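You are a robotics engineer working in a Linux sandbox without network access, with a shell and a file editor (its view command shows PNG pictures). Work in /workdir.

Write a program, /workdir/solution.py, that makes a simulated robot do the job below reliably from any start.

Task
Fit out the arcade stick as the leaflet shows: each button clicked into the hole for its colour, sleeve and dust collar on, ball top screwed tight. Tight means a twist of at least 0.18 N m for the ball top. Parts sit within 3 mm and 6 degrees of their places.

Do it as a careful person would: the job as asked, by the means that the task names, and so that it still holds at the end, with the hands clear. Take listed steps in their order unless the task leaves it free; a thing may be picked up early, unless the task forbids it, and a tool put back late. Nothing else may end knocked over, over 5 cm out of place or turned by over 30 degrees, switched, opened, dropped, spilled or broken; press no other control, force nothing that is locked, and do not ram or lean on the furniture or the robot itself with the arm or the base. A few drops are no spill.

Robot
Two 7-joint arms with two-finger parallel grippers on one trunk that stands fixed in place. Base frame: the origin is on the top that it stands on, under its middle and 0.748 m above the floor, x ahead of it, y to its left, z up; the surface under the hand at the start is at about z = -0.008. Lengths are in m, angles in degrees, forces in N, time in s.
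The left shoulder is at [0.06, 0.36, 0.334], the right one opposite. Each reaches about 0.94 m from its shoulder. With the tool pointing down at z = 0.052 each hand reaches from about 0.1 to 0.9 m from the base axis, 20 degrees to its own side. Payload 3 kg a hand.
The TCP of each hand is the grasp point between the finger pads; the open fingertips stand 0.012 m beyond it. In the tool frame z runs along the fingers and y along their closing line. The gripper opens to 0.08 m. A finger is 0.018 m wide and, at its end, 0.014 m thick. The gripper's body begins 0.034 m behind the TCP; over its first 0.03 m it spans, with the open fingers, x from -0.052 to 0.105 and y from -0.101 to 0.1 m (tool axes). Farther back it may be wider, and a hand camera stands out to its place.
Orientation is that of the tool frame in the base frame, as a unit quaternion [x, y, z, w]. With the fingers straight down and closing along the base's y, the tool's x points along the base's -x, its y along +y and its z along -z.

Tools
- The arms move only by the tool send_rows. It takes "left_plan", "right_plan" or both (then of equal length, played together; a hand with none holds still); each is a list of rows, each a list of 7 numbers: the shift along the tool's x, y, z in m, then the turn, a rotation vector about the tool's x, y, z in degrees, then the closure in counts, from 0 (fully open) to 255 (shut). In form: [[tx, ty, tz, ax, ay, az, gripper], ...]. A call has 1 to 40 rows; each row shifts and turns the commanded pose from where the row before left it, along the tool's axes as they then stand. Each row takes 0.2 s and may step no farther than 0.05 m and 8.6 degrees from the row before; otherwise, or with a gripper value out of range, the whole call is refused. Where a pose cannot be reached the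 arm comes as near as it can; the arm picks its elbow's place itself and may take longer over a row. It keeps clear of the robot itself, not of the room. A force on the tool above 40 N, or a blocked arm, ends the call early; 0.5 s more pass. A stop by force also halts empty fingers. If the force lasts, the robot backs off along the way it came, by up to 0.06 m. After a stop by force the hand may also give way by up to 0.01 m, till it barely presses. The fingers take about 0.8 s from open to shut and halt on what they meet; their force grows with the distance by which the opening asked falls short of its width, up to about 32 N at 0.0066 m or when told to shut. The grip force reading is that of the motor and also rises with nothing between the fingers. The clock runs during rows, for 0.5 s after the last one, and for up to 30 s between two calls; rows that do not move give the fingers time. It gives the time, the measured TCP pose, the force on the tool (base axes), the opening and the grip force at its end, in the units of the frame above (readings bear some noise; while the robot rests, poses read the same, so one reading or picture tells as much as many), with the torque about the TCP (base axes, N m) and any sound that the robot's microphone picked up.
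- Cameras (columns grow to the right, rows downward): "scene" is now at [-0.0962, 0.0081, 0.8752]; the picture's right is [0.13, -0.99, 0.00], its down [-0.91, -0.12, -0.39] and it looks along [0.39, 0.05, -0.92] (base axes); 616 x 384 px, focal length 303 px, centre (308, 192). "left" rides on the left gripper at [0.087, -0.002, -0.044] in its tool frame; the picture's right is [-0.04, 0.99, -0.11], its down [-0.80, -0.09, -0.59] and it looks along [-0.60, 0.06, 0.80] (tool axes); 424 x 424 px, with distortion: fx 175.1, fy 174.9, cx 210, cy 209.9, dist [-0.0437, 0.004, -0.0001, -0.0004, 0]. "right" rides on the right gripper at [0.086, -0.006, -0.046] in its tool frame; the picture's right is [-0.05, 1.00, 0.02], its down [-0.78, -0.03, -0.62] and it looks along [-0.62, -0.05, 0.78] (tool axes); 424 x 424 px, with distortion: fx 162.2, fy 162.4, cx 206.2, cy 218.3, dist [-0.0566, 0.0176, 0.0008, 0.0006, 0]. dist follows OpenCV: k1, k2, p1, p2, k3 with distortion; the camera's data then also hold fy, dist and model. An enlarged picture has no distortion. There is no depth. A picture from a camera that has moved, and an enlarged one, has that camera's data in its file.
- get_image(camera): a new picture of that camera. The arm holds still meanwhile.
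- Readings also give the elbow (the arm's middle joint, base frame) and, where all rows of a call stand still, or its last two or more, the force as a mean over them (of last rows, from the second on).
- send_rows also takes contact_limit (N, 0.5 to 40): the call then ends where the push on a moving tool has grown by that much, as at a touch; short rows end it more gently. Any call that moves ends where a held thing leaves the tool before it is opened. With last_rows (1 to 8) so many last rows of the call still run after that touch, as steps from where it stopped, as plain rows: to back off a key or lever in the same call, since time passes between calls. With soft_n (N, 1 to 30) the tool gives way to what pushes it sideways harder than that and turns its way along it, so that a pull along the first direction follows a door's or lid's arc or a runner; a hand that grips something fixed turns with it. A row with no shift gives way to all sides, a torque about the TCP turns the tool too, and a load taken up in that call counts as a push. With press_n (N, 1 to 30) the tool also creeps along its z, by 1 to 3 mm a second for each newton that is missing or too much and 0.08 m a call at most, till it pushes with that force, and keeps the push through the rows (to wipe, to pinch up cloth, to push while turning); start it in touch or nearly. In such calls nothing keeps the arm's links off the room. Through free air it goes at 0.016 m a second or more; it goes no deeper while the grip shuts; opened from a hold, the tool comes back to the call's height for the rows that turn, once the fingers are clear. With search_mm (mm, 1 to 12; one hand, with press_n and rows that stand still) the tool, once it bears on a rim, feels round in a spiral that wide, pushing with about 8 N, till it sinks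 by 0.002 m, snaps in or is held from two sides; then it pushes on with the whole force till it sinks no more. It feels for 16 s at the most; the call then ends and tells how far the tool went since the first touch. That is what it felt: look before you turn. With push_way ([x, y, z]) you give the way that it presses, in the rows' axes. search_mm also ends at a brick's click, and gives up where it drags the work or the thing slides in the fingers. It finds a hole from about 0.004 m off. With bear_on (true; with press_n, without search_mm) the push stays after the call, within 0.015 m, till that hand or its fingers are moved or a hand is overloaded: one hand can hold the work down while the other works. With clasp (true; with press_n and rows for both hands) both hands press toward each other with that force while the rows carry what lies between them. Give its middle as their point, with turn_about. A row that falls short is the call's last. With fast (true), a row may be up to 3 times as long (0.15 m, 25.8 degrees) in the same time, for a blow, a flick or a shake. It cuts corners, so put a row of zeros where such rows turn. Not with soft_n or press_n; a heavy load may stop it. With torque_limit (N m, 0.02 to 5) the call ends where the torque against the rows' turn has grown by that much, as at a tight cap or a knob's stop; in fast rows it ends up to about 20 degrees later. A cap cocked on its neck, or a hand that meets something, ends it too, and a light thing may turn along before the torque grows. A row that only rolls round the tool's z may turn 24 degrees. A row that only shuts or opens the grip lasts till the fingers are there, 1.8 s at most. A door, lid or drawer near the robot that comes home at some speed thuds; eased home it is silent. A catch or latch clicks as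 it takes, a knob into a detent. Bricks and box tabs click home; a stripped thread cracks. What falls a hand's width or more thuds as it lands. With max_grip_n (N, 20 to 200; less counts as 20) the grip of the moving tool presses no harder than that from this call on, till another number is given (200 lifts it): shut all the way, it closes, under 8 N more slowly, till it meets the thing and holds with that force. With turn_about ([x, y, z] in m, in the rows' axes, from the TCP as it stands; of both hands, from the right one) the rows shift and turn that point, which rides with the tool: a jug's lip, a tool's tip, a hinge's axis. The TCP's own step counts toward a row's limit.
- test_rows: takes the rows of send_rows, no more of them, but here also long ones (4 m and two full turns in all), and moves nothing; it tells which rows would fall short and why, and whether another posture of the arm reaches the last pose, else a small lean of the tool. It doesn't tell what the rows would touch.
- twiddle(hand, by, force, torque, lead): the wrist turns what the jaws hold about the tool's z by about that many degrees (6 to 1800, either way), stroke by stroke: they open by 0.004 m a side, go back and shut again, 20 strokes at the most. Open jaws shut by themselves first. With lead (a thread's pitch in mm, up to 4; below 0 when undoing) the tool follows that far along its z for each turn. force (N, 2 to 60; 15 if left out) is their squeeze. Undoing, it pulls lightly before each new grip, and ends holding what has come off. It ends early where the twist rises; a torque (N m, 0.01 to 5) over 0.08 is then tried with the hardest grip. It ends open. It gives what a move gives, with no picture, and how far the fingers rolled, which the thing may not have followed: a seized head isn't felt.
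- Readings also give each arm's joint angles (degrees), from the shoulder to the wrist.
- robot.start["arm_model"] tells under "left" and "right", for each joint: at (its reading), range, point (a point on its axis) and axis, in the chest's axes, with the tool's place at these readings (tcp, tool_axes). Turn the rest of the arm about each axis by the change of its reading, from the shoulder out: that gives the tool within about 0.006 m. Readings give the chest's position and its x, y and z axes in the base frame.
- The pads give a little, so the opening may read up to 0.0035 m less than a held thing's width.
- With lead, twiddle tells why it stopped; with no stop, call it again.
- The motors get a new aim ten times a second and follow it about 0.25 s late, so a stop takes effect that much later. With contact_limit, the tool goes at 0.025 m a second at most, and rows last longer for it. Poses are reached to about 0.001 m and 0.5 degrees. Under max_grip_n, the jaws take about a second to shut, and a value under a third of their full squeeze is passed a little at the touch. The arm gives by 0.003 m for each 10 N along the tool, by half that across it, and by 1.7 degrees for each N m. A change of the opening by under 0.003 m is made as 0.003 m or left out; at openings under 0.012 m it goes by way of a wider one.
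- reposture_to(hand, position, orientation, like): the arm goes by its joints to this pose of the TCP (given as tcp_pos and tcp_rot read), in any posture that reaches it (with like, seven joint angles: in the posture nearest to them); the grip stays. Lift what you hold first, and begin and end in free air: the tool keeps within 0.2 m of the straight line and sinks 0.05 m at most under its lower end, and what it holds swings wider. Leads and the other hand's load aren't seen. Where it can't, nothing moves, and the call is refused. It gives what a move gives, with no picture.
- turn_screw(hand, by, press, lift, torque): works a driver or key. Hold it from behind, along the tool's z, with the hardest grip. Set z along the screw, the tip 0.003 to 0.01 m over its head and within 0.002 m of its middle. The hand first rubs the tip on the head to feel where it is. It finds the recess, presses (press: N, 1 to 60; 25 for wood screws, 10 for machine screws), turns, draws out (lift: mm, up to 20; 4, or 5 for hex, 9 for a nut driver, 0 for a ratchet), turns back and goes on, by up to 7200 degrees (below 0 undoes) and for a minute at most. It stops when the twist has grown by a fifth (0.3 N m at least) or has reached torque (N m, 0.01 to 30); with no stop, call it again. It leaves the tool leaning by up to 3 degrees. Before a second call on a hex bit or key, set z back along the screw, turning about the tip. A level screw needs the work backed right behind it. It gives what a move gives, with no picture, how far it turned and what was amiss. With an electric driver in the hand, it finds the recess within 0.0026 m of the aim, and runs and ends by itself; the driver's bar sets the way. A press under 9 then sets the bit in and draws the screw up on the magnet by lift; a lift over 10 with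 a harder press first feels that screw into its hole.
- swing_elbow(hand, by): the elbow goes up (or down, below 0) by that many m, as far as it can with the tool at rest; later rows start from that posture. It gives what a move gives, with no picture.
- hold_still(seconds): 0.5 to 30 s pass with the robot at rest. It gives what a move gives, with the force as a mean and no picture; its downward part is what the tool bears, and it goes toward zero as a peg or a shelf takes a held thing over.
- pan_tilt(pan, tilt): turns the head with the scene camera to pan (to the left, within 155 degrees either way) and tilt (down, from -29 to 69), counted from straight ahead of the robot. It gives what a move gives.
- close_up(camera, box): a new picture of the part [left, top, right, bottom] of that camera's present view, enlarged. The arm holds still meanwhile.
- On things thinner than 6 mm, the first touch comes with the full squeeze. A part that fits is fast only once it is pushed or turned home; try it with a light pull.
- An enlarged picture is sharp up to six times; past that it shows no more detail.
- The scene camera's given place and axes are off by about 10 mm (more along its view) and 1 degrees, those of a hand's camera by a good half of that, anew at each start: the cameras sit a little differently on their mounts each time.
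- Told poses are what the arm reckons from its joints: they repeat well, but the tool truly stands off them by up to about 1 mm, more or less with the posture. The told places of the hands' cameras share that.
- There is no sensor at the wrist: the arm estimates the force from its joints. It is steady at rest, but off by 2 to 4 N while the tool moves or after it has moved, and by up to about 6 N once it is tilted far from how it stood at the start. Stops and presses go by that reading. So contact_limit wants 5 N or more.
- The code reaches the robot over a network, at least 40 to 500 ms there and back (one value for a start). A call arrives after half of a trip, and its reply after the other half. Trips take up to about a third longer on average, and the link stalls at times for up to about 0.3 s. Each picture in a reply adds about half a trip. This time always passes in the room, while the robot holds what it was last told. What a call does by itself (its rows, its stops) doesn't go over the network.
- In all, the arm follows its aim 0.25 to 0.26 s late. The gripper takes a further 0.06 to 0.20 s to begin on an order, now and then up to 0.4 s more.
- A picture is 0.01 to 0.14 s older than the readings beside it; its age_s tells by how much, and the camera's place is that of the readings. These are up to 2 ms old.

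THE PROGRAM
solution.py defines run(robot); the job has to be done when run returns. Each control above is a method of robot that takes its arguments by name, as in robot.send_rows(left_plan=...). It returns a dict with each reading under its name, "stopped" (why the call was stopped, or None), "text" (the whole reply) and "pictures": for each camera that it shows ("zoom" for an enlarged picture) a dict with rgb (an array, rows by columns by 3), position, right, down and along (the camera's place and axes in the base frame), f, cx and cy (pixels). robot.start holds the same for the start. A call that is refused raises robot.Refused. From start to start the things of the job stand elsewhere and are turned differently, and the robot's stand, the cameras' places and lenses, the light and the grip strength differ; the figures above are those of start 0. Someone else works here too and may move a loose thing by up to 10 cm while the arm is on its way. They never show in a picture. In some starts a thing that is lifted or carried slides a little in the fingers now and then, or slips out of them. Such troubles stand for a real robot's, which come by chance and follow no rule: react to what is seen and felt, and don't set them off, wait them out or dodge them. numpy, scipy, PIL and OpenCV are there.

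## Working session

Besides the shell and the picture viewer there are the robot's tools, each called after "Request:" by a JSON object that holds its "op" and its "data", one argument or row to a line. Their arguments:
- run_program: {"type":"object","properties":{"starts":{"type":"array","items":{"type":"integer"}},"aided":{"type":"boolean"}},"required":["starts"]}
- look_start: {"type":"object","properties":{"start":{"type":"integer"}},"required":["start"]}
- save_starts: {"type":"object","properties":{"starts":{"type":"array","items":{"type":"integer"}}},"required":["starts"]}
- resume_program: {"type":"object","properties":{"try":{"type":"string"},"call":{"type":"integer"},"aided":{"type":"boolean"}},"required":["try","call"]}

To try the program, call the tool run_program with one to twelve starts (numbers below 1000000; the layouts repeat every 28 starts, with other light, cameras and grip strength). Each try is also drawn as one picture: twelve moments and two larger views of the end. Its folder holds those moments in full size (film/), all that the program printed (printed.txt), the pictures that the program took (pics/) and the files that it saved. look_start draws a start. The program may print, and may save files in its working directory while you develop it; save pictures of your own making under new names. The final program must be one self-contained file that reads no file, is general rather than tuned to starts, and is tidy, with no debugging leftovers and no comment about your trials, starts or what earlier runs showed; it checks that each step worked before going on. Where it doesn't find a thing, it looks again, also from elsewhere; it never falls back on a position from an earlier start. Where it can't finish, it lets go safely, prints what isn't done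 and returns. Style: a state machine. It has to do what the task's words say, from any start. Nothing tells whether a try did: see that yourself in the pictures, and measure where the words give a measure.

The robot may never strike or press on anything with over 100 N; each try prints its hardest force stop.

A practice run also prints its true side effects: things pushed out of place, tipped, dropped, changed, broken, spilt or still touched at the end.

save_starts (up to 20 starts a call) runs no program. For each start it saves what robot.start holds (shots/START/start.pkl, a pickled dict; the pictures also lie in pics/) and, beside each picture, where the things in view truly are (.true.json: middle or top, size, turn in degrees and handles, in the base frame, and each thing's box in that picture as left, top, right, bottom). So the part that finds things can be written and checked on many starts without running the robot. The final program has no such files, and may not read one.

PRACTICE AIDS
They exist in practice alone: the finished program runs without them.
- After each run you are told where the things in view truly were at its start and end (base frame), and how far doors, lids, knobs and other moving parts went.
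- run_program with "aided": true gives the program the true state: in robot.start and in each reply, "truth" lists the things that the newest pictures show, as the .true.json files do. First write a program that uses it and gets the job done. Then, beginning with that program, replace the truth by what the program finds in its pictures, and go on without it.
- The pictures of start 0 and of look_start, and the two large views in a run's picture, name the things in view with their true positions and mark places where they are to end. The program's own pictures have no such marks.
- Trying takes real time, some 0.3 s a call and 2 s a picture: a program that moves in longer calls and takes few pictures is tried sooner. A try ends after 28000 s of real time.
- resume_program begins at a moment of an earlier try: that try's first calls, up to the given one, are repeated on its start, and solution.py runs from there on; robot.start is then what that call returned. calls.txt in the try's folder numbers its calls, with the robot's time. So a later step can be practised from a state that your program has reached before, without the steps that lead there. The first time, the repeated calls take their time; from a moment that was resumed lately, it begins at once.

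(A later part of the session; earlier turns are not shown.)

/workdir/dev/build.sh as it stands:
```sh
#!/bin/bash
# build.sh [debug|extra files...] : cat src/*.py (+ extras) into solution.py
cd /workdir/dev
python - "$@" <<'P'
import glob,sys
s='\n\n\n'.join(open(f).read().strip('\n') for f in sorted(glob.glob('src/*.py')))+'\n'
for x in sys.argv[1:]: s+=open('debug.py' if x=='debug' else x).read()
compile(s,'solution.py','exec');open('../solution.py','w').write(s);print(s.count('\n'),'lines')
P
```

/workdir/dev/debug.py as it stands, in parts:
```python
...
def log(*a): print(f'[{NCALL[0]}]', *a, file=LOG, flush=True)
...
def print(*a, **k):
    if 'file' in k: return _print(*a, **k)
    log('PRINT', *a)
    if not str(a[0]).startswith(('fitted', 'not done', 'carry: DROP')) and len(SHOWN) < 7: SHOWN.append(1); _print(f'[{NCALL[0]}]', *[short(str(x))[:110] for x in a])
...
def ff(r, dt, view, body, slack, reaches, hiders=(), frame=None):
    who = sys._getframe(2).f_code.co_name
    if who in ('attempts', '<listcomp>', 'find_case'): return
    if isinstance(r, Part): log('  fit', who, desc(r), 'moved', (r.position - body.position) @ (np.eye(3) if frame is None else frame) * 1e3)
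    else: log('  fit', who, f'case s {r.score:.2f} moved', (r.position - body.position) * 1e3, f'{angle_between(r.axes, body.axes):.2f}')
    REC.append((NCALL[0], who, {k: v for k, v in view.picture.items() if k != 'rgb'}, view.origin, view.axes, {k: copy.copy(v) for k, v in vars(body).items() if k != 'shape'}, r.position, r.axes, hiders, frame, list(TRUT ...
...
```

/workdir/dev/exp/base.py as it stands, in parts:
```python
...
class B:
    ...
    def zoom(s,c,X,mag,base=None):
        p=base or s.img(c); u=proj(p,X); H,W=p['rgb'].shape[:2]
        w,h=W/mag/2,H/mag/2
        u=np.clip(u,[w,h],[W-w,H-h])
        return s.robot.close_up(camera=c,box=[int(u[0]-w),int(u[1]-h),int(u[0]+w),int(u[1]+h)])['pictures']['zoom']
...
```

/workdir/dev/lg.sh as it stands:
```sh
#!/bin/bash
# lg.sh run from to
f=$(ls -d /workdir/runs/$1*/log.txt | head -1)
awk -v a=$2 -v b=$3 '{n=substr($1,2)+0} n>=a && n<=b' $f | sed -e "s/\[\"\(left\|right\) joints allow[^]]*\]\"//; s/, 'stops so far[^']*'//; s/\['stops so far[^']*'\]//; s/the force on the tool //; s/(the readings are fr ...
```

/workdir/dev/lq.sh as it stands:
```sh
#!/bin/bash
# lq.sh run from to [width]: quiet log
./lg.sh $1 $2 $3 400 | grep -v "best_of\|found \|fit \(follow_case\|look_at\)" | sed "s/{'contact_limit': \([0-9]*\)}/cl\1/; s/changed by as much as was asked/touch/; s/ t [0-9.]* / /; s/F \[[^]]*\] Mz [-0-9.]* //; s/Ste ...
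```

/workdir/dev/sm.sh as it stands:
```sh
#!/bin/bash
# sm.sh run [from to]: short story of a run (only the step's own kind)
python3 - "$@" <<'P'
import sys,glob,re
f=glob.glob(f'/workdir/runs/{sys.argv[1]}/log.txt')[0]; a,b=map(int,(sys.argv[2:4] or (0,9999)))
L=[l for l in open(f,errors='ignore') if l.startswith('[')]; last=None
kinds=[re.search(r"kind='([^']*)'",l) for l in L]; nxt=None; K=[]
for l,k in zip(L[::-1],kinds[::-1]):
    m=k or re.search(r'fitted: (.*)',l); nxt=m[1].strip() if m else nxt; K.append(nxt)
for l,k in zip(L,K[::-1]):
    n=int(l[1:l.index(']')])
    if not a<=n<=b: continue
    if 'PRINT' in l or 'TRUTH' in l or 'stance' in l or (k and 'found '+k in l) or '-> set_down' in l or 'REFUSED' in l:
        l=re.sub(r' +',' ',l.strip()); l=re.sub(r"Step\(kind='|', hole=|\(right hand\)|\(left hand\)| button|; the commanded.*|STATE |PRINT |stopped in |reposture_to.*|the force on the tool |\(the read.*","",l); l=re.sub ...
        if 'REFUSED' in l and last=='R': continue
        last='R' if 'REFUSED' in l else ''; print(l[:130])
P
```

Request:
{"op": "resume_program", "data": {
  "try": "046_start812023",
  "call": 525,
  "aided": true
}}

```text
start 812023: the program ran to its end; ended at 1000 s after 107 calls; force stops 0; side effects: none; picture: runs/048_start812023/film.png
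truly, at the start (base frame, m): arcade stick case middle [0.231, 0.572, 0.038], turned 1.0 degrees; dust collar middle [0.489, 0.419, 0.0], turned -33.0 degrees; green arcade button middle [0.115, 0.115, 0.008], turned -94.0 degrees; red arcade button middle [0.485, 0.247, 0.008], turned 2.0 degrees; yellow arcade button middle [0.339, 0.233, 0.008], turned 173.0 degrees; blue arcade button middle [0.456, 0.059, 0.008], turned -104.0 degrees; yellow arcade button middle [0.354, 0.032, 0.008], turned 2.0 degrees; blue arcade button middle [0.417, 0.357, 0.008], turned 36.0 degrees; green arcade button middle [0.492, 0.578, 0.008], turned -54.0 degrees; red arcade button middle [0.246, 0.262, 0.008], turned -172.0 degrees; ball top middle [0.432, 0.298, 0.011], turned -108.0 degrees; dust filter middle [0.406, -0.067, -0.002], turned -112.0 degrees; dust filter middle [0.324, -0.047, -0.002], turned -119.0 degrees; arcade stick leaflet middle [0.663, 0.399, 0.124], turned -95.0 degrees; white fan middle [0.415, -0.166, 0.001], turned -48.0 degrees; white fan middle [0.329, -0.14, 0.001], turned -105.0 degrees
truly, at the end (base frame, m): arcade stick case middle [0.23, 0.572, 0.038], turned 1.0 degrees; dust collar middle [0.138, 0.572, 0.052], turned -59.0 degrees; green arcade button middle [0.306, 0.562, 0.041], turned -78.0 degrees; red arcade button middle [0.269, 0.606, 0.041], turned 7.0 degrees; yellow arcade button middle [0.223, 0.548, 0.041], turned -138.0 degrees; blue arcade button middle [0.35, 0.595, 0.041], turned -104.0 degrees; yellow arcade button middle [0.31, 0.606, 0.041], turned -77.0 degrees; blue arcade button middle [0.264, 0.562, 0.041], turned 78.0 degrees; green arcade button middle [0.228, 0.592, 0.041], turned -11.0 degrees; red arcade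 button middle [0.346, 0.551, 0.041], turned -132.0 degrees; ball top middle [0.138, 0.571, 0.09], turned -74.0 degrees
truly, parts that move: second window handle turns from 0 (shut) to 90 (open) degrees: 0 at the start, 0 to 0 on the way, 0 at the end
left [] real 667 s cpu 7
```

```bash
cd /workdir/dev && ls ../runs/048_start812023/film ../runs/048_start812023/pics | tr '\n' ' ' | cut -c1-900; cat chk.py | head -30; python3 chk.py '04[78]*'; cat > t_x.py <<'E'
from stl import *
F=sorted(glob.glob('/workdir/runs/048_start812023/pics/*zoom.png'))[-2:]
cv2.imwrite('t.png',np.hstack([(255*(cv2.imread(f)/255.)**.6).astype(np.uint8) for f in F]))
E
python3 t_x.py
```

```text
../runs/048_start812023/film: 00_0s.png 01_45s.png 02_80s.png 03_115s.png 04_166s.png 05_239s.png 06_331s.png 07_459s.png 08_631s.png 09_738s.png 10_866s.png 11_1000s.png  ../runs/048_start812023/pics: 582_zoom.json 582_zoom.png 682_zoom.json 682_zoom.png 
import glob,re,os,sys,collections
for d in sorted(glob.glob('/workdir/runs/'+sys.argv[1])):
    if not os.path.exists(d+'/log.txt'): continue
    L=[l for l in open(d+'/log.txt',errors='ignore') if l.startswith('[')]; M=lambda l:float(l.split(' Mz ')[1].split()[0])
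    tw=['%.2f'%(M(L[i+1])-M(L[i+2])) for i,l in enumerate(L) if '-> tighten' in l]
    H=collections.Counter(x for l in L for x in re.findall(r"heard: ([^']*)",l)); c=lambda s:sum(s in l for l in L)
    print(d[14:],'twist',*tw,dict(H),'search_mm',c('search_mm'),'refused',c('REFUSED'),'set_down',c('-> set_down'),'recover',c('-> recover')+c('-> search'),'screw',c('-> screw'))
047_start250022 twist 0.66 {'snap': 4} search_mm 2 refused 0 set_down 0 recover 0 screw 1
048_start812023 twist 0.01 0.02 0.01 0.01 0.00 0.22 0.51 {} search_mm 0 refused 0 set_down 0 recover 0 screw 0
```

View /workdir/dev/t.png

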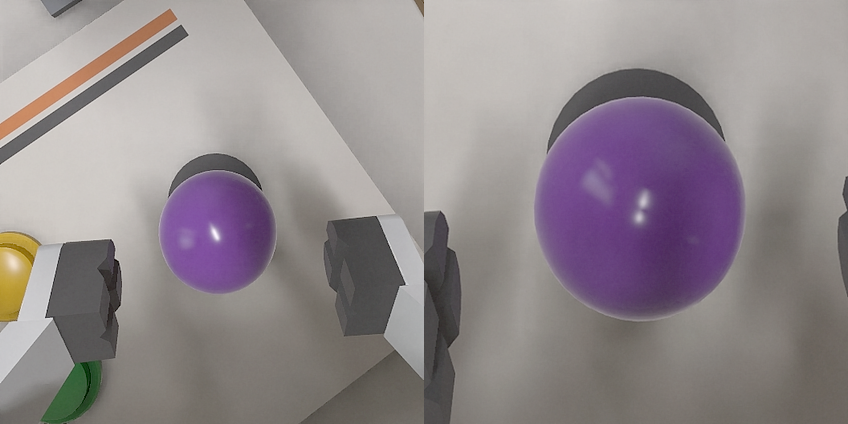

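```bash
cd /workdir/dev && grep "is_seated \(sleeve\|collar\|ball\)" ../runs/046_start812023/log.txt | cut -c1-140; python3 - <<'E'
import glob
out=[]
for f in sorted(glob.glob('../runs/04[0-8]_*/log.txt')):
    L=[l for l in open(f,errors='ignore') if l.startswith('[')]
    k=[i for i,l in enumerate(L) if 'is_seated ball' in l]
    if not k: continue
    S=[l for l in L[:k[-1]] if ' Mz ' in l]; M=lambda l:float(l.split(' Mz ')[1].split()[0])
    out.append('%.2f/%.2f'%(M(S[-4])-M(S[-2]),M(S[-3])-M(S[-2])))
print(*out)
E
grep -l crack ../runs/*/log.txt | head
```

```text
[435]   fit is_seated sleeve [138.7 571.8  59.1] tilt 0.1 s 0.92 err [-0.3 -0.2 -0.9] truetilt 0 moved [-0.2  0.3 -0.8]
[491]   fit is_seated collar [138.2 571.8  51.7] tilt 0.2 s 0.78 err [ 0.2 -0.2 -0.3] truetilt 0 moved [ 0.1 -0.2 -0.5]
[672]   fit is_seated ball top [137.2 571.2  88.8] tilt 0.0 s 1.00 err [ 0.2  0.2 -1.2] truetilt 0 moved [-0.3 -0.1 -2.1]
-0.17/0.32 -0.08/0.39 0.12/0.41 -0.19/0.43 -0.17/0.30 -0.05/0.34 0.01/0.51 -0.26/0.40 -0.24/0.38 -0.13/0.40 -0.26/0.49 -0.33/0.41 -0.14/0.37 -0.17/0.38 -0.23/0.39 -0.29/0.37 -0.19/0.85 -0.05/0.52 -0.05/0.44 -0.08/0.38 -0.34/0.50 -0.15/0.30 -0.29/0.35 -0.42/0.69 -0.22/0.66 -0.30/0.51
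```

```bash
cd /workdir/dev && python3 - <<'E'
s=open('debug.py').read()
s=s.replace("if who in ('attempts', '<listcomp>', 'find_case'): return","if who in ('attempts', '<listcomp>', 'find_case', 'best_of'): return")
open('debug.py','w').write(s)
import random
random.seed(9)
print([28*random.randrange(100,35000)+l for l in (3,5,6,7,8,9,11,12,13,16,18,22)])
print([28*random.randrange(100,35000)+l for l in (24,25,26,27,0,10,23,1,2,4,14,15)])
E
./build.sh debug; df -h /workdir | tail -1; du -sh ../runs
```

```text
[852407, 687825, 492974, 257019, 344380, 14597, 623627, 925412, 853733, 151104, 615738, 77862]
[698316, 313681, 832270, 778259, 291172, 311874, 439567, 96993, 206390, 245788, 931798, 119015]
2275 lines
/dev/vda        252G  6.7G   75G   9% /
5.3G	../runs
```

Request:
{"op": "run_program", "data": {
  "starts": [852407,687825,492974,257019,344380,14597,623627,925412,853733,151104,615738,77862],
  "aided": true
}}

```text
start 852407: the program ran to its end; ended at 1049 s after 635 calls; force stops 0; side effects: none; picture: runs/049_start852407/film.png
truly, at the start (base frame, m): arcade stick case middle [0.311, 0.057, 0.038], turned -101.0 degrees; dust collar middle [0.47, 0.132, -0.001], turned 45.0 degrees; red arcade button middle [0.12, 0.031, 0.008], turned -16.0 degrees; blue arcade button middle [0.161, -0.023, 0.008], turned 110.0 degrees; green arcade button middle [0.416, 0.237, 0.008], turned 36.0 degrees; yellow arcade button middle [0.46, -0.133, 0.008], turned -176.0 degrees; green arcade button middle [0.415, -0.26, 0.008], turned 162.0 degrees; yellow arcade button middle [0.077, -0.059, 0.008], turned -99.0 degrees; red arcade button middle [0.29, -0.208, 0.008], turned 152.0 degrees; blue arcade button middle [0.307,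 0.263, 0.008], turned -151.0 degrees; ball top middle [0.429, -0.053, 0.011], turned -14.0 degrees; arcade stick leaflet middle [0.619, 0.051, 0.12], turned -91.0 degrees; dust filter middle [0.384, -0.335, -0.003], turned -90.0 degrees; white fan middle [0.378, -0.423, 0.001], turned -64.0 degrees; dust filter middle [0.293, -0.327, -0.003], turned -88.0 degrees; thumb nut middle [0.411, -0.472, 0.0], turned 128.0 degrees
truly, at the end (base frame, m): arcade stick case middle [0.311, 0.057, 0.038], turned -101.0 degrees; shaft sleeve middle [0.328, 0.148, 0.06], turned 94.0 degrees; dust collar middle [0.327, 0.148, 0.052], turned 166.0 degrees; red arcade button middle [0.286, -0.016, 0.041], turned -47.0 degrees; blue arcade button middle [0.337, 0.012, 0.041], turned -167.0 degrees; green arcade button middle [0.289, 0.069, 0.041], turned 91.0 degrees; yellow arcade button middle [0.31, -0.066, 0.041], turned -174.0 degrees; green arcade button middle [0.329, -0.029, 0.041], turned 146.0 degrees; yellow arcade button middle [0.294, 0.026, 0.041], turned -25.0 degrees; red arcade button middle [0.331, 0.055, 0.041], turned -176.0 degrees; blue arcade button middle [0.268, -0.053, 0.041], turned -74.0 degrees; ball top middle [0.328, 0.148, 0.091], turned -73.0 degrees; second window handle middle [0.782, -0.174, 0.53], turned to 0.0 degrees (shut 0.0, open 90.0); second window sash middle [0.848, -0.283, 0.743], turned to 0.0 degrees (shut 0.0, open 80.0)
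truly, parts that move: second window handle turns from 0 (shut) to 90 (open) degrees: 0 at the start, 0 to 0 on the way, 0 at the end; second window sash turns from 0 (shut) to 80 (open) degrees: 0 at the start, 0 to 0 on the way, 0 at the end
[78] grasp: the fingers didn't get the yellow button
[434] grasp: row 8 : the held thing left the tool
left [] real 896 s cpu 70

start 687825: the program ran to its end; ended at 848 s after 564 calls; force stops 0; side effects: none; picture: runs/049_start687825/film.png
truly, at the start (base frame, m): arcade stick case middle [0.229, -0.016, 0.035], turned -106.0 degrees; shaft sleeve middle [0.379, 0.02, 0.008], turned -27.0 degrees; dust collar middle [0.37, -0.249, 0.001], turned 151.0 degrees; red arcade button middle [0.422, 0.154, 0.008], turned 155.0 degrees; blue arcade button middle [0.4, 0.068, 0.008], turned 123.0 degrees; green arcade button middle [0.213, -0.212, 0.008], turned -89.0 degrees; yellow arcade button middle [0.415, -0.037, 0.008], turned -176.0 degrees; green arcade button middle [0.438, -0.154, 0.008], turned -32.0 degrees; yellow arcade button middle [0.531, -0.153, 0.008], turned -93.0 degrees; red arcade button middle [0.128, -0.162, 0.008], turned -138.0 degrees; blue arcade button middle [0.317, 0.255, 0.008], turned -166.0 degrees; ball top middle [0.351, 0.182, 0.011], turned 1.0 degrees; arcade stick leaflet middle [0.603, 0.154, 0.127], turned -104.0 degrees; dust filter middle [0.35, -0.366, 0.0], turned -100.0 degrees; white fan middle [0.39, -0.452, 0.003], turned -141.0 degrees; dust filter middle [0.27, -0.359, 0.0], turned -97.0 degrees
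truly, at the end (base frame, m): arcade stick case middle [0.229, -0.017, 0.035], turned -107.0 degrees; shaft sleeve middle [0.253, 0.062, 0.054], turned -35.0 degrees; dust collar middle [0.253, 0.062, 0.047], turned 145.0 degrees; red arcade button middle [0.247, -0.02, 0.037], turned 76.0 degrees; blue arcade button middle [0.248, -0.058, 0.037], turned 38.0 degrees; green arcade button middle [0.211, -0.004, 0.037], turned -29.0 degrees; yellow arcade button middle [0.217, -0.125, 0.037], turned -177.0 degrees; green arcade button middle [0.237, -0.094, 0.037], turned 9.0 degrees; yellow arcade button middle [0.212, -0.043, 0.037], turned -95.0 degrees; red arcade button middle [0.201, -0.078, 0.037], turned -14.0 degrees; blue arcade button middle [0.181, -0.109, 0.037], turned -163.0 degrees; ball top middle [0.253, 0.062, 0.081], turned -70.0 degrees; second window handle middle [0.764, -0.242, 0.532], turned to 0.0 degrees (shut 0.0, open 90.0); second window sash middle [0.824, -0.354, 0.745], turned to 0.0 degrees (shut 0.0, open 80.0)
truly, parts that move: second window sash turns from 0 (shut) to 80 (open) degrees: 0 at the start, 0 to 0 on the way, 0 at the end; second window handle turns from 0 (shut) to 90 (open) degrees: 0 at the start, 0 to 0 on the way, 0 at the end
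[160] grasp: the fingers didn't get the blue button
left [] real 781 s cpu 59

start 492974: the program ran to its end; ended at 914 s after 635 calls; force stops 0; side effects: none; picture: runs/049_start492974/film.png
truly, at the start (base frame, m): arcade stick case middle [0.327, 0.036, 0.037], turned -102.0 degrees; dust collar middle [0.574, -0.075, 0.003], turned 129.0 degrees; red arcade button middle [0.234, -0.204, 0.01], turned -12.0 degrees; yellow arcade button middle [0.493, 0.045, 0.01], turned -59.0 degrees; green arcade button middle [0.179, 0.022, 0.01], turned 6.0 degrees; blue arcade button middle [0.292, 0.222, 0.01], turned -165.0 degrees; green arcade button middle [0.44, -0.222, 0.01], turned -175.0 degrees; blue arcade button middle [0.481, -0.009, 0.01], turned 38.0 degrees; red arcade button middle [0.288, -0.17, 0.01], turned 105.0 degrees; yellow arcade button middle [0.218, 0.272, 0.01], turned -92.0 degrees; ball top middle [0.45, 0.371, 0.013], turned -22.0 degrees; arcade stick leaflet middle [0.599, 0.269, 0.124], turned -95.0 degrees; dust filter middle [0.415, -0.308, 0.001], turned -78.0 degrees; white fan middle [0.402, -0.384, 0.005], turned -95.0 degrees; dust filter middle [0.321, -0.292, 0.001], turned -111.0 degrees; thumb nut middle [0.443, -0.439, 0.003], turned 51.0 degrees
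truly, at the end (base frame, m): arcade stick case middle [0.326, 0.036, 0.037], turned -102.0 degrees; shaft sleeve middle [0.344, 0.117, 0.057], turned -42.0 degrees; dust collar middle [0.343, 0.118, 0.05], turned 134.0 degrees; red arcade button middle [0.344, 0.034, 0.04], turned 44.0 degrees; yellow arcade button middle [0.286, -0.062, 0.04], turned 21.0 degrees; green arcade button middle [0.306, 0.047, 0.04], turned -44.0 degrees; blue arcade button middle [0.324, -0.075, 0.04], turned -172.0 degrees; green arcade button middle [0.342, -0.042, 0.04], turned -176.0 degrees; blue arcade button middle [0.311, 0.008, 0.04], turned 53.0 degrees; red arcade button middle [0.303, -0.029, 0.04], turned 110.0 degrees; yellow arcade button middle [0.349, -0.005, 0.04], turned 176.0 degrees; ball top middle [0.343, 0.118, 0.085], turned -167.0 degrees; second window handle middle [0.804, -0.132, 0.534], turned to 0.0 degrees (shut 0.0, open 90.0)
truly, parts that move: second window handle turns from 0 (shut) to 90 (open) degrees: 0 at the start, 0 to 0 on the way, 0 at the end
[404] carry: row 2 : the held thing left the tool
left [] real 792 s cpu 59

start 257019: the program ran to its end; ended at 891 s after 578 calls; force stops 0; side effects: none; picture: runs/049_start257019/film.png
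truly, at the start (base frame, m): arcade stick case middle [0.345, 0.166, 0.039], turned -91.0 degrees; shaft sleeve middle [0.189, 0.372, 0.008], turned -167.0 degrees; dust collar middle [0.478, 0.007, 0.0], turned 149.0 degrees; red arcade button middle [0.505, 0.084, 0.009], turned -161.0 degrees; yellow arcade button middle [0.541, -0.009, 0.009], turned -4.0 degrees; green arcade button middle [0.496, -0.073, 0.009], turned 105.0 degrees; blue arcade button middle [0.49, 0.268, 0.009], turned -124.0 degrees; green arcade button middle [0.512, 0.172, 0.009], turned -12.0 degrees; blue arcade button middle [0.305, -0.043, 0.009], turned -74.0 degrees; red arcade button middle [0.206, -0.08, 0.009], turned 144.0 degrees; yellow arcade button middle [0.159, 0.148, 0.009], turned -145.0 degrees; ball top middle [0.181, 0.068, 0.011], turned -33.0 degrees; arcade stick leaflet middle [0.671, 0.25, 0.117], turned -98.0 degrees; second window handle middle [0.806, -0.09, 0.53], turned to 0.0 degrees (shut 0.0, open 90.0); dust filter middle [0.396, -0.218, -0.002], turned -89.0 degrees; white fan middle [0.423, -0.324, 0.002], turned -63.0 degrees
truly, at the end (base frame, m): arcade stick case middle [0.345, 0.166, 0.039], turned -91.0 degrees; shaft sleeve middle [0.347, 0.261, 0.061], turned -168.0 degrees; dust collar middle [0.347, 0.261, 0.054], turned 154.0 degrees; red arcade button middle [0.366, 0.168, 0.042], turned -84.0 degrees; yellow arcade button middle [0.379, 0.126, 0.042], turned 52.0 degrees; green arcade button middle [0.378, 0.083, 0.042], turned -179.0 degrees; blue arcade button middle [0.365, 0.042, 0.042], turned -130.0 degrees; green arcade button middle [0.321, 0.174, 0.042], turned -36.0 degrees; blue arcade button middle [0.334, 0.132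, 0.042], turned -123.0 degrees; red arcade button middle [0.333, 0.089, 0.042], turned 79.0 degrees; yellow arcade button middle [0.32, 0.048, 0.042], turned -127.0 degrees; ball top middle [0.347, 0.261, 0.093], turned -86.0 degrees
truly, parts that move: second window handle turns from 0 (shut) to 90 (open) degrees: 0 at the start, 0 to 0 on the way, 0 at the end
[100] grasp: the fingers didn't get the green button
left [] real 796 s cpu 69

start 344380: the program ran to its end; ended at 858 s after 558 calls; force stops 0; side effects: none; picture: runs/049_start344380/film.png
truly, at the start (base frame, m): arcade stick case middle [0.294, 0.173, 0.033], turned -89.0 degrees; shaft sleeve middle [0.483, 0.101, 0.004], turned 87.0 degrees; dust collar middle [0.498, -0.021, -0.004], turned -119.0 degrees; green arcade button middle [0.418, 0.144, 0.005], turned 32.0 degrees; red arcade button middle [0.103, 0.185, 0.005], turned 158.0 degrees; yellow arcade button middle [0.386, -0.06, 0.005], turned -133.0 degrees; blue arcade button middle [0.071, -0.06, 0.005], turned 34.0 degrees; yellow arcade button middle [0.311, -0.165, 0.005], turned -169.0 degrees; blue arcade button middle [0.285, 0.372, 0.005], turned -88.0 degrees; green arcade button middle [0.403, -0.139, 0.005], turned 149.0 degrees; red arcade button middle [0.035, 0.167, 0.005], turned -27.0 degrees; ball top middle [0.193, -0.063, 0.007], turned 28.0 degrees; arcade stick leaflet middle [0.61, 0.242, 0.116], turned -93.0 degrees; dust filter middle [0.424, -0.29, -0.005], turned -132.0 degrees
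truly, at the end (base frame, m): arcade stick case middle [0.294, 0.173, 0.033], turned -89.0 degrees; shaft sleeve middle [0.292, 0.261, 0.054], turned 88.0 degrees; dust collar middle [0.292, 0.261, 0.046], turned -114.0 degrees; green arcade button middle [0.313, 0.176, 0.036], turned 117.0 degrees; red arcade button middle [0.327, 0.137, 0.036], turned 133.0 degrees; yellow arcade button middle [0.328, 0.097, 0.036], turned 172.0 degrees; blue arcade button middle [0.285, 0.141, 0.036], turned -36.0 degrees; yellow arcade button middle [0.271, 0.18, 0.036], turned -44.0 degrees; blue arcade button middle [0.318, 0.059, 0.036], turned -87.0 degrees; green arcade button middle [0.286, 0.101, 0.036], turned -142.0 degrees; red arcade button middle [0.276, 0.063, 0.036], turned 11.0 degrees; ball top middle [0.292, 0.261, 0.083], turned 124.0 degrees
truly, parts that move: second window sash turns from 0 (shut) to 80 (open) degrees: 0 at the start, 0 to 0 on the way, 0 at the end
[182] grasp: the fingers didn't get the green button
left [] real 744 s cpu 57

start 14597: the program ran to its end; ended at 867 s after 531 calls; force stops 0; side effects: none; picture: runs/049_start14597/film.png
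truly, at the start (base frame, m): arcade stick case middle [0.317, 0.138, 0.033], turned -98.0 degrees; dust collar middle [0.458, 0.042, -0.002], turned 61.0 degrees; yellow arcade button middle [0.41, -0.13, 0.006], turned 75.0 degrees; blue arcade button middle [0.358, -0.145, 0.006], turned 66.0 degrees; green arcade button middle [0.373, 0.355, 0.006], turned -11.0 degrees; red arcade button middle [0.139, 0.203, 0.006], turned 176.0 degrees; green arcade button middle [0.25, -0.055, 0.006], turned 49.0 degrees; red arcade button middle [0.496, -0.032, 0.006], turned 93.0 degrees; yellow arcade button middle [0.445, 0.131, 0.006], turned -159.0 degrees; blue arcade button middle [0.138, 0.135, 0.006], turned -37.0 degrees; ball top middle [0.124, 0.055, 0.008], turned -7.0 degrees; arcade stick leaflet middle [0.618, 0.258, 0.12], turned -99.0 degrees
truly, at the end (base frame, m): arcade stick case middle [0.317, 0.139, 0.033], turned -98.0 degrees; shaft sleeve middle [0.33, 0.223, 0.053], turned -10.0 degrees; dust collar middle [0.33, 0.223, 0.046], turned 65.0 degrees; yellow arcade button middle [0.298, 0.071, 0.036], turned 107.0 degrees; blue arcade button middle [0.282, 0.037, 0.036], turned 53.0 degrees; green arcade button middle [0.337, 0.061, 0.036], turned -45.0 degrees; red arcade button middle [0.303, 0.11, 0.036], turned -92.0 degrees; green arcade button middle [0.296, 0.149, 0.036], turned -31.0 degrees; red arcade button middle [0.321, 0.026, 0.036], turned 91.0 degrees; yellow arcade button middle [0.336, 0.138, 0.036], turned -54.0 degrees; blue arcade button middle [0.343, 0.099, 0.036], turned -81.0 degrees; ball top middle [0.33, 0.223, 0.081], turned -18.0 degrees; second window sash middle [0.841, -0.213, 0.742], turned to 0.0 degrees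 (shut 0.0, open 80.0)
truly, parts that move: second window sash turns from 0 (shut) to 80 (open) degrees: 0 at the start, 0 to 0 on the way, 0 at the end
left [] real 769 s cpu 48

start 623627: the program ran to its end; ended at 882 s after 589 calls; force stops 0; side effects: none; picture: runs/049_start623627/film.png
truly, at the start (base frame, m): arcade stick case middle [0.264, 0.149, 0.037], turned 173.0 degrees; dust collar middle [0.354, -0.035, -0.001], turned -176.0 degrees; red arcade button middle [0.171, -0.064, 0.008], turned 121.0 degrees; blue arcade button middle [0.162, -0.17, 0.008], turned 148.0 degrees; green arcade button middle [0.326, 0.283, 0.008], turned 114.0 degrees; yellow arcade button middle [0.518, -0.024, 0.008], turned 33.0 degrees; green arcade button middle [0.23, -0.154, 0.008], turned -72.0 degrees; yellow arcade button middle [0.29, 0.376, 0.008], turned -75.0 degrees; red arcade button middle [0.276, -0.081, 0.008], turned 95.0 degrees; blue arcade button middle [0.35, -0.148, 0.008], turned -171.0 degrees; ball top middle [0.515, -0.129, 0.01], turned -127.0 degrees; arcade stick leaflet middle [0.623, 0.258, 0.118], turned -87.0 degrees; dust filter middle [0.387, -0.248, -0.003], turned -72.0 degrees; white fan middle [0.416, -0.354, 0.002], turned -110.0 degrees
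truly, at the end (base frame, m): arcade stick case middle [0.264, 0.149, 0.037], turned 173.0 degrees; shaft sleeve middle [0.353, 0.139, 0.058], turned 83.0 degrees; dust collar middle [0.353, 0.139, 0.05], turned -170.0 degrees; red arcade button middle [0.192, 0.168, 0.04], turned 17.0 degrees; blue arcade button middle [0.223, 0.121, 0.04], turned 88.0 degrees; green arcade button middle [0.182, 0.126, 0.04], turned -173.0 degrees; yellow arcade button middle [0.233, 0.163, 0.04], turned 101.0 degrees; green arcade button middle [0.274, 0.172, 0.04], turned 29.0 degrees; yellow arcade button middle [0.145, 0.142, 0.04], turned -76.0 degrees; red arcade button middle [0.264, 0.13, 0.04], turned 113.0 degrees; blue arcade button middle [0.155, 0.184, 0.04], turned -73.0 degrees; ball top middle [0.353, 0.138, 0.088], turned -140.0 degrees
truly, parts that move: second window sash turns from 0 (shut) to 80 (open) degrees: 0 at the start, 0 to 0 on the way, 0 at the end
[75] carry: the arm fell short of its aim
[81] carry: the arm fell short of its aim
[87] carry: the arm fell short of its aim
left [] real 800 s cpu 65

start 925412: the program ran to its end; ended at 970 s after 657 calls; force stops 2, the hardest at 51 N; side effects: none; picture: runs/049_start925412/film.png
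truly, at the start (base frame, m): arcade stick case middle [0.3, 0.02, 0.035], turned -4.0 degrees; dust collar middle [0.309, -0.14, -0.003], turned 155.0 degrees; blue arcade button middle [0.083, -0.148, 0.006], turned -89.0 degrees; green arcade button middle [0.422, 0.309, 0.006], turned 140.0 degrees; yellow arcade button middle [0.071, -0.076, 0.006], turned 101.0 degrees; red arcade button middle [0.327, 0.262, 0.006], turned -27.0 degrees; yellow arcade button middle [0.045, 0.222, 0.006], turned 1.0 degrees; red arcade button middle [0.327, -0.245, 0.006], turned 97.0 degrees; blue arcade button middle [0.445, -0.163, 0.006], turned -99.0 degrees; green arcade button middle [0.255, -0.144, 0.006], turned 152.0 degrees; ball top middle [0.387, -0.151, 0.008], turned 124.0 degrees; arcade stick leaflet middle [0.601, 0.192, 0.123], turned -89.0 degrees; speed knob middle [0.466, -0.432, 0.0], turned 67.0 degrees; dust filter middle [0.38, -0.3, -0.005], turned -85.0 degrees; white fan middle [0.383, -0.387, -0.001], turned -93.0 degrees; thumb nut middle [0.416, -0.475, -0.003], turned 124.0 degrees
truly, at the end (base frame, m): arcade stick case middle [0.298, 0.021, 0.035], turned -5.0 degrees; shaft sleeve middle [0.206, 0.029, 0.057], turned -22.0 degrees; dust collar middle [0.206, 0.03, 0.049], turned 159.0 degrees; blue arcade button middle [0.372, 0.005, 0.038], turned -28.0 degrees; green arcade button middle [0.339, 0.052, 0.038], turned 175.0 degrees; yellow arcade button middle [0.289, -0.002, 0.038], turned 163.0 degrees; red arcade button middle [0.42, 0.033, 0.038], turned -28.0 degrees; yellow arcade button middle [0.381, 0.048, 0.038], turned 61.0 degrees; red arcade button middle [0.331, 0.008, 0.038], turned 141.0 degrees; blue arcade button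 middle [0.297, 0.042, 0.038], turned -70.0 degrees; green arcade button middle [0.411, -0.01, 0.038], turned -140.0 degrees; ball top middle [0.206, 0.029, 0.088], turned -172.0 degrees; second window sash middle [0.852, -0.232, 0.741], turned to 0.0 degrees (shut 0.0, open 80.0)
truly, parts that move: second window sash turns from 0 (shut) to 80 (open) degrees: 0 at the start, 0 to 0 on the way, 0 at the end
[70] grasp: the fingers didn't get the red button
[470] insert: row 5 : passed its limit at 50 N 
[480] insert: row 5 : passed its limit at 51 N 
[500] catch_thread: the thread hasn't caught
left [] real 831 s cpu 58

start 853733: the program ran to its end; ended at 1011 s after 625 calls; force stops 0; side effects: none; picture: runs/049_start853733/film.png
truly, at the start (base frame, m): arcade stick case middle [0.224, 0.05, 0.034], turned 100.0 degrees; dust collar middle [0.453, -0.182, -0.003], turned -153.0 degrees; red arcade button middle [0.315, 0.342, 0.005], turned -26.0 degrees; blue arcade button middle [0.518, -0.219, 0.005], turned -126.0 degrees; green arcade button middle [0.429, 0.2, 0.005], turned -95.0 degrees; yellow arcade button middle [0.285, 0.266, 0.005], turned 91.0 degrees; green arcade button middle [0.326, -0.225, 0.005], turned -42.0 degrees; yellow arcade button middle [0.39, -0.033, 0.005], turned -39.0 degrees; red arcade button middle [0.39, -0.225, 0.005], turned -29.0 degrees; blue arcade button middle [0.263, -0.168, 0.005], turned 105.0 degrees; ball top middle [0.42, 0.053, 0.008], turned 167.0 degrees; arcade stick leaflet middle [0.622, 0.14, 0.119], turned -90.0 degrees; second window handle middle [0.775, -0.177, 0.528], turned to 0.0 degrees (shut 0.0, open 90.0); dust filter middle [0.378, -0.326, -0.005],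 turned -114.0 degrees
truly, at the end (base frame, m): arcade stick case middle [0.224, 0.05, 0.034], turned 100.0 degrees; shaft sleeve middle [0.239, -0.037, 0.054], turned -53.0 degrees; dust collar middle [0.238, -0.037, 0.047], turned -137.0 degrees; red arcade button middle [0.222, 0.123, 0.036], turned 13.0 degrees; blue arcade button middle [0.226, 0.163, 0.036], turned -56.0 degrees; green arcade button middle [0.179, 0.121, 0.036], turned -148.0 degrees; yellow arcade button middle [0.184, 0.161, 0.036], turned 97.0 degrees; green arcade button middle [0.248, 0.047, 0.036], turned -5.0 degrees; yellow arcade button middle [0.229, 0.084, 0.036], turned -2.0 degrees; red arcade button middle [0.205, 0.045, 0.036], turned -78.0 degrees; blue arcade button middle [0.186, 0.081, 0.036], turned 91.0 degrees; ball top middle [0.239, -0.037, 0.084], turned 155.0 degrees; second window sash middle [0.841, -0.286, 0.741], turned to 0.0 degrees (shut 0.0, open 80.0)
truly, parts that move: second window handle turns from 0 (shut) to 90 (open) degrees: 0 at the start, 0 to 0 on the way, 0 at the end; second window sash turns from 0 (shut) to 80 (open) degrees: 0 at the start, 0 to 0 on the way, 0 at the end
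[152] grasp: row 6 : the held thing left the tool
[186] carry: the robot finds no way there
[271] set_down: row 3 : the held thing left the tool
left [] real 909 s cpu 91

start 151104: the program ran to its end; ended at 779 s after 549 calls; force stops 0; side effects: none; picture: runs/049_start151104/film.png
truly, at the start (base frame, m): arcade stick case middle [0.297, 0.099, 0.034], turned -89.0 degrees; dust collar middle [0.445, -0.177, -0.001], turned 69.0 degrees; blue arcade button middle [0.46, -0.086, 0.007], turned -132.0 degrees; green arcade button middle [0.18, 0.07, 0.007], turned 114.0 degrees; red arcade button middle [0.092, 0.136, 0.007], turned 63.0 degrees; yellow arcade button middle [0.454, 0.17, 0.007], turned 116.0 degrees; red arcade button middle [0.452, 0.105, 0.007], turned -28.0 degrees; blue arcade button middle [0.186, -0.141, 0.007], turned -128.0 degrees; green arcade button middle [0.529, -0.097, 0.007], turned 34.0 degrees; ball top middle [0.389, 0.311, 0.01], turned -70.0 degrees; arcade stick leaflet middle [0.609, 0.209, 0.122], turned -90.0 degrees; dust filter middle [0.408, -0.292, -0.002], turned -103.0 degrees; white fan middle [0.404, -0.375, 0.001], turned -91.0 degrees
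truly, at the end (base frame, m): arcade stick case middle [0.297, 0.099, 0.034], turned -89.0 degrees; shaft sleeve middle [0.295, 0.183, 0.054], turned 92.0 degrees; dust collar middle [0.295, 0.183, 0.047], turned 68.0 degrees; blue arcade button middle [0.315, 0.101, 0.037], turned -127.0 degrees; green arcade button middle [0.279, -0.007, 0.037], turned 115.0 degrees; yellow arcade button middle [0.274, 0.105, 0.037], turned -95.0 degrees; red arcade button middle [0.288, 0.068, 0.037], turned 102.0 degrees; yellow arcade button middle [0.329, 0.026, 0.037], turned -173.0 degrees; red arcade button middle [0.319, -0.011, 0.037], turned -28.0 degrees; blue arcade button middle [0.288, 0.03, 0.037], turned -102.0 degrees; green arcade button middle [0.328, 0.064, 0.037], turned 84.0 degrees; ball top middle [0.295, 0.183, 0.082], turned 3.0 degrees
truly, parts that move: second window sash turns from 0 (shut) to 80 (open) degrees: 0 at the start, 0 to 0 on the way, 0 at the end
[380] insert: the yellow button has slid in the fingers
left [] real 715 s cpu 62

start 615738: the program ran to its end; ended at 839 s after 557 calls; force stops 0; side effects: none; picture: runs/049_start615738/film.png
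truly, at the start (base frame, m): arcade stick case middle [0.307, 0.049, 0.04], turned -92.0 degrees; dust collar middle [0.544, -0.071, 0.002], turned 46.0 degrees; red arcade button middle [0.403, -0.173, 0.01], turned 132.0 degrees; blue arcade button middle [0.258, 0.304, 0.01], turned -147.0 degrees; green arcade button middle [0.378, 0.258, 0.01], turned 50.0 degrees; yellow arcade button middle [0.279, -0.2, 0.01], turned -103.0 degrees; green arcade button middle [0.154, 0.04, 0.01], turned 175.0 degrees; yellow arcade button middle [0.349, -0.256, 0.01], turned -160.0 degrees; red arcade button middle [0.44, 0.063, 0.01], turned -6.0 degrees; blue arcade button middle [0.435, -0.095, 0.01], turned -54.0 degrees; ball top middle [0.099, 0.183, 0.013], turned 36.0 degrees; arcade stick leaflet middle [0.597, 0.224, 0.123], turned -92.0 degrees; dust filter middle [0.42, -0.32, 0.0], turned -93.0 degrees; white fan middle [0.445, -0.412, 0.004], turned -130.0 degrees; speed knob middle [0.484, -0.472, 0.005], turned 70.0 degrees; thumb nut middle [0.392, -0.455, 0.002], turned 110.0 degrees
truly, at the end (base frame, m): arcade stick case middle [0.307, 0.049, 0.04], turned -92.0 degrees; shaft sleeve middle [0.311, 0.14, 0.062], turned 8.0 degrees; dust collar middle [0.311, 0.141, 0.054], turned 46.0 degrees; red arcade button middle [0.293, -0.025, 0.043], turned 87.0 degrees; blue arcade button middle [0.28, -0.064, 0.043], turned -123.0 degrees; green arcade button middle [0.337, -0.032, 0.043], turned 23.0 degrees; yellow arcade button middle [0.295, 0.016, 0.043], turned -5.0 degrees; green arcade button middle [0.283, 0.058, 0.043], turned 122.0 degrees; yellow arcade button middle [0.323, -0.071, 0.043], turned -160.0 degrees; red arcade button middle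 [0.327, 0.05, 0.043], turned 84.0 degrees; blue arcade button middle [0.338, 0.009, 0.043], turned -136.0 degrees; ball top middle [0.311, 0.141, 0.092], turned 26.0 degrees; second window handle middle [0.801, -0.118, 0.533], turned to 0.0 degrees (shut 0.0, open 90.0)
truly, parts that move: second window sash turns from 0 (shut) to 80 (open) degrees: 0 at the start, 0 to 0 on the way, 0 at the end; second window handle turns from 0 (shut) to 90 (open) degrees: 0 at the start, 0 to 0 on the way, 0 at the end
left [] real 751 s cpu 52

start 77862: the program ran to its end; ended at 1014 s after 663 calls; force stops 0; side effects: none; picture: runs/049_start77862/film.png
truly, at the start (base frame, m): arcade stick case middle [0.252, 0.085, 0.035], turned -36.0 degrees; shaft sleeve middle [0.454, -0.27, 0.007], turned -1.0 degrees; dust collar middle [0.133, -0.263, 0.0], turned 83.0 degrees; red arcade button middle [0.386, 0.228, 0.008], turned -115.0 degrees; blue arcade button middle [0.228, -0.176, 0.008], turned 25.0 degrees; green arcade button middle [0.073, 0.176, 0.008], turned -74.0 degrees; yellow arcade button middle [0.49, -0.128, 0.008], turned -133.0 degrees; green arcade button middle [0.228, -0.247, 0.008], turned -137.0 degrees; yellow arcade button middle [0.363, 0.301, 0.008], turned -106.0 degrees; red arcade button middle [0.304, -0.25, 0.008], turned 4.0 degrees; blue arcade button middle [0.446, -0.065, 0.008], turned 81.0 degrees; ball top middle [0.44, -0.001, 0.011], turned 95.0 degrees; arcade stick leaflet middle [0.6, 0.166, 0.119], turned -99.0 degrees; dust filter middle [0.364, -0.349, -0.001], turned -84.0 degrees; white fan middle [0.376, -0.43, 0.003], turned -84.0 degrees; dust filter middle [0.278, -0.344, -0.001],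 turned -100.0 degrees
truly, at the end (base frame, m): arcade stick case middle [0.251, 0.085, 0.035], turned -36.0 degrees; shaft sleeve middle [0.184, 0.134, 0.054], turned -1.0 degrees; dust collar middle [0.184, 0.134, 0.048], turned 8.0 degrees; red arcade button middle [0.26, 0.101, 0.037], turned -53.0 degrees; blue arcade button middle [0.323, 0.007, 0.037], turned -20.0 degrees; green arcade button middle [0.328, 0.066, 0.037], turned -58.0 degrees; yellow arcade button middle [0.351, 0.037, 0.037], turned -128.0 degrees; green arcade button middle [0.233, 0.071, 0.037], turned 175.0 degrees; yellow arcade button middle [0.27, 0.06, 0.037], turned 132.0 degrees; red arcade button middle [0.301, 0.037, 0.037], turned 137.0 degrees; blue arcade button middle [0.297, 0.089, 0.037], turned 147.0 degrees; ball top middle [0.184, 0.134, 0.082], turned -138.0 degrees; second window handle middle [0.773, -0.216, 0.532], turned to 0.0 degrees (shut 0.0, open 90.0); second window sash middle [0.833, -0.328, 0.745], turned to 0.0 degrees (shut 0.0, open 80.0)
truly, parts that move: second window sash turns from 0 (shut) to 80 (open) degrees: 0 at the start, 0 to 0 on the way, 0 at the end; second window handle turns from 0 (shut) to 90 (open) degrees: 0 at the start, 0 to 0 on the way, 0 at the end
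[521] catch_thread: the thread hasn't caught
left [] real 915 s cpu 85
```

```bash
cd /workdir/dev && for x in "852407 78" "687825 160" "257019 100" "344380 182" "925412 70"; do set -- $x; ./sm.sh 049_start$1 $(($2-8)) $(($2+20)) | grep -v stance | head -3 | cut -c1-70; done; ./lq.sh 049_start925412 458 502 150
```

```text
[74] found yellow [ 460 -132 8.6] tilt 0.0 s 0.90 err [0. 0.5 0.6] tru
[78] grasp: the fingers didn't get the yellow
[92] found yellow [ 77 -60 7.3] tilt 0.0 s 0.94 err [ 0.3 -1.2 -0.7] t
[152] fitted: green
[156] found blue [400 67 9.8] tilt 0.0 s 0.91 err [ 0.6 -0.2 1.8] true
[160] grasp: the fingers didn't get the blue
[92] fitted: blue
[96] found green [496 -72 9.1] tilt 0.0 s 0.82 err [0.3 0.1 0.1] truet
[100] grasp: the fingers didn't get the green
[174] fitted: red
[178] found green [417 144 5. ] tilt 0.0 s 0.76 err [-0.2 0.1 0. ] tru
[182] grasp: the fingers didn't get the green
[66] found red [326 262 6.1] tilt 0.0 s 0.95 err [-0.3 0.1 0.1] trueti
[70] grasp: the fingers didn't get the red
[86] found red [366 220 5.2] tilt 0.0 s 0.79 err [-0.1 0.4 -0.8] truet
[458] . send l 11 cl6 [ 387.7 -150.9 10.6] op 0.0508 
[459] . send l 2 [ 387.7 -151. 10.6] op 0.034 
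[460] . send l 8 [ 387.3 -150.9 98.8] op 0.034 
[460] -> carry cpu 0.0
[461] fit check_grip ball top [ 387.9 -150.7 96.6] tilt 0.0 s 0.97 err [-0.1 0.3 0.6] truetilt 0 moved [ 0.1 -0.8 -0.1]
[461] fit check_grip ball top [ 388. -150.8 96.6] tilt 0.0 s 0.97 err [-0. 0.2 0.6] truetilt 0 moved [ 0.2 -0.9 -0.2]
[462] . send l 2 [ 387.6 -151. 127.3] op 0.034 
[463] . send l 13 [207.3 26.8 127.6] op 0.034 
[464] -> insert cpu 0.3
[464] stance 'ball top', hole=None) left cost 3.0 pitch -0 yaw 120 [207.3 26.4 99.1]
[466] fit check_grip ball top [207.9 26.9 124.7] tilt 0.1 s 0.97 err [-0.1 -0.1 -0.3] truetilt 0 moved [0.1 0.1 0.6]
[466] fit check_grip ball top [207.6 27.4 124.6] tilt 0.2 s 1.00 err [-0.4 0.4 -0.4] truetilt 0 moved [-0.5 0. 0.8]
[467] . send l 5 cl10 [207.3 26.3 104.5] op 0.034 
[468] fit check_grip ball top [207.3 26.4 102.3] tilt 0.0 s 0.97 err [0.3 0.4 0.3] truetilt 0 moved [-0.3 0.5 -0.7]
[468] fit check_grip ball top [207.2 26.6 102.2] tilt 1.1 s 0.95 err [0.2 0.6 0.2] truetilt 0 moved [-0.5 0.5 -0.6]
[469] . send l 1 cl10 [207.7 26.2 100.9] op 0.034 
[470] . send l 5 cl6 [207.6 27.4 96.1] op 0.034 row 5 : passed its limit at 50 N 
[470] PRINT insert: stopped in row 5 (left hand): passed its limit at 50 N 
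[471] . send l 2 [207.6 27.4 96.1] op 0.034 
[472] . send l 4 [207.5 26.5 127.5] op 0.034 
[472] -> carry cpu 0.0
[473] fit check_grip ball top [207.4 26.7 125.2] tilt 0.0 s 0.95 err [ 0.4 -0.3 0.2] truetilt 0 moved [-0.1 0. 0.1]
[473] fit check_grip ball top [207.2 27.4 125. ] tilt 1.1 s 1.00 err [0.2 0.4 0. ] truetilt 0 moved [-0.9 -0.1 0.3]
[474] -> insert cpu 0.3
[474] stance 'ball top', hole=None) left cost 3.0 pitch 0 yaw 120 [208. 26.4 99. ]
[476] fit check_grip ball top [207.4 26.8 125. ] tilt 0.0 s 0.92 err [ 0.4 -0.2 0. ] truetilt 0 moved [-0.1 -0. 0.2]
[476] fit check_grip ball top [207.1 27.5 124.8] tilt 1.2 s 1.00 err [ 0.1 0.5 -0.2] truetilt 0 moved [-0.8 -0.1 0.4]
[477] . send l 5 cl10 [207.3 27.8 104.3] op 0.034 
[478] fit check_grip ball top [207.3 28.1 102.2] tilt 0.0 s 0.97 err [0.3 0.1 0.2] truetilt 0 moved [ 0.1 -0.1 -0.3]
[478] fit check_grip ball top [207.3 28. 102.2] tilt 0.9 s 0.97 err [0.3 0. 0.2] truetilt 0 moved [ 0.1 -0.1 -0.4]
[479] . send l 1 cl10 [207.1 27.9 100.3] op 0.034 
[480] . send l 5 cl6 [207.1 28.9 95.9] op 0.034 row 5 : passed its limit at 51 N 
[480] PRINT insert: stopped in row 5 (left hand): passed its limit at 51 N 
[481] . send l 2 [207.1 28.9 95.9] op 0.034 
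[482] . send l 4 [207.3 28.2 127.6] op 0.034 
[482] -> carry cpu 0.0
[483] fit check_grip ball top [207.4 28.6 125.3] tilt 0.0 s 0.92 err [ 0.4 -0.4 0.3] truetilt 0 moved [-0.1 -0.1 0.2]
[483] fit check_grip ball top [207.1 29.4 125.1] tilt 0.5 s 0.97 err [0.1 0.4 0.1] truetilt 0 moved [-0.9 -0.2 0.4]
[484] -> insert cpu 0.3
[484] stance 'ball top', hole=None) left cost 3.1 pitch 0 yaw 120 [207. 28.2 99. ]
[486] fit check_grip ball top [207.4 28.6 125.1] tilt 0.0 s 0.95 err [ 0.4 -0.4 0.1] truetilt 0 moved [-0. -0. 0.2]
[486] fit check_grip ball top [207.1 29.3 124.9] tilt 1.6 s 1.00 err [ 0.1 0.3 -0.1] truetilt 0 moved [-0.8 -0.1 0.4]
[487] . send l 5 cl10 [211. 28.1 104.4] op 0.034 
[488] fit check_grip ball top [210.8 28.6 102.4] tilt 0.0 s 0.95 err [-0.2 -0.4 0.4] truetilt 0 moved [-0.2 0.3 -0.5]
[488] fit check_grip ball top [210.7 28.7 102.4] tilt 0.3 s 0.97 err [-0.3 -0.3 0.4] truetilt 0 moved [-0.3 0.3 -0.5]
[489] . send l 1 cl10 [211.6 28. 100.8] op 0.034 
[490] . send l 5 cl6 [211.5 28.1 99. ] op 0.034 row 5 : touch 
[490] -> catch_thread cpu 0.1
[491] . send l 4 [211.9 28.6 98.9] op 0.034 
[492] . send l 10 {'torque_limit': 0.3} [211.2 27.5 98.8] op 0.034 
[493] . send l 1 [211. 28.8 98.7] op 0.034 
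[494] . send l 4 [211. 28.6 101.3] op 0.034 
[495] . send l 4 [211.3 28.7 98.9] op 0.034 
[496] . send l 4 [211.7 28.4 98.6] op 0.034 
[497] . send l 5 {'torque_limit': 0.3} [211.5 28.1 98.7] op 0.034 
[498] . send l 1 [211.5 28.2 98.7] op 0.034 
[499] . send l 4 [211.6 28. 101. ] op 0.034 
[500] . send l 4 [211.4 27.9 98.6] op 0.034 
[500] PRINT catch_thread: the thread hasn't caught
[501] . send l 3 [211.5 28.4 127.2] op 0.034 
[501] -> set_down cpu 0.1
[502] . repo l 0 [270.3 8.6 137.4] op 0.034 [ 26 -2 36 159 34 15 -172] 
```

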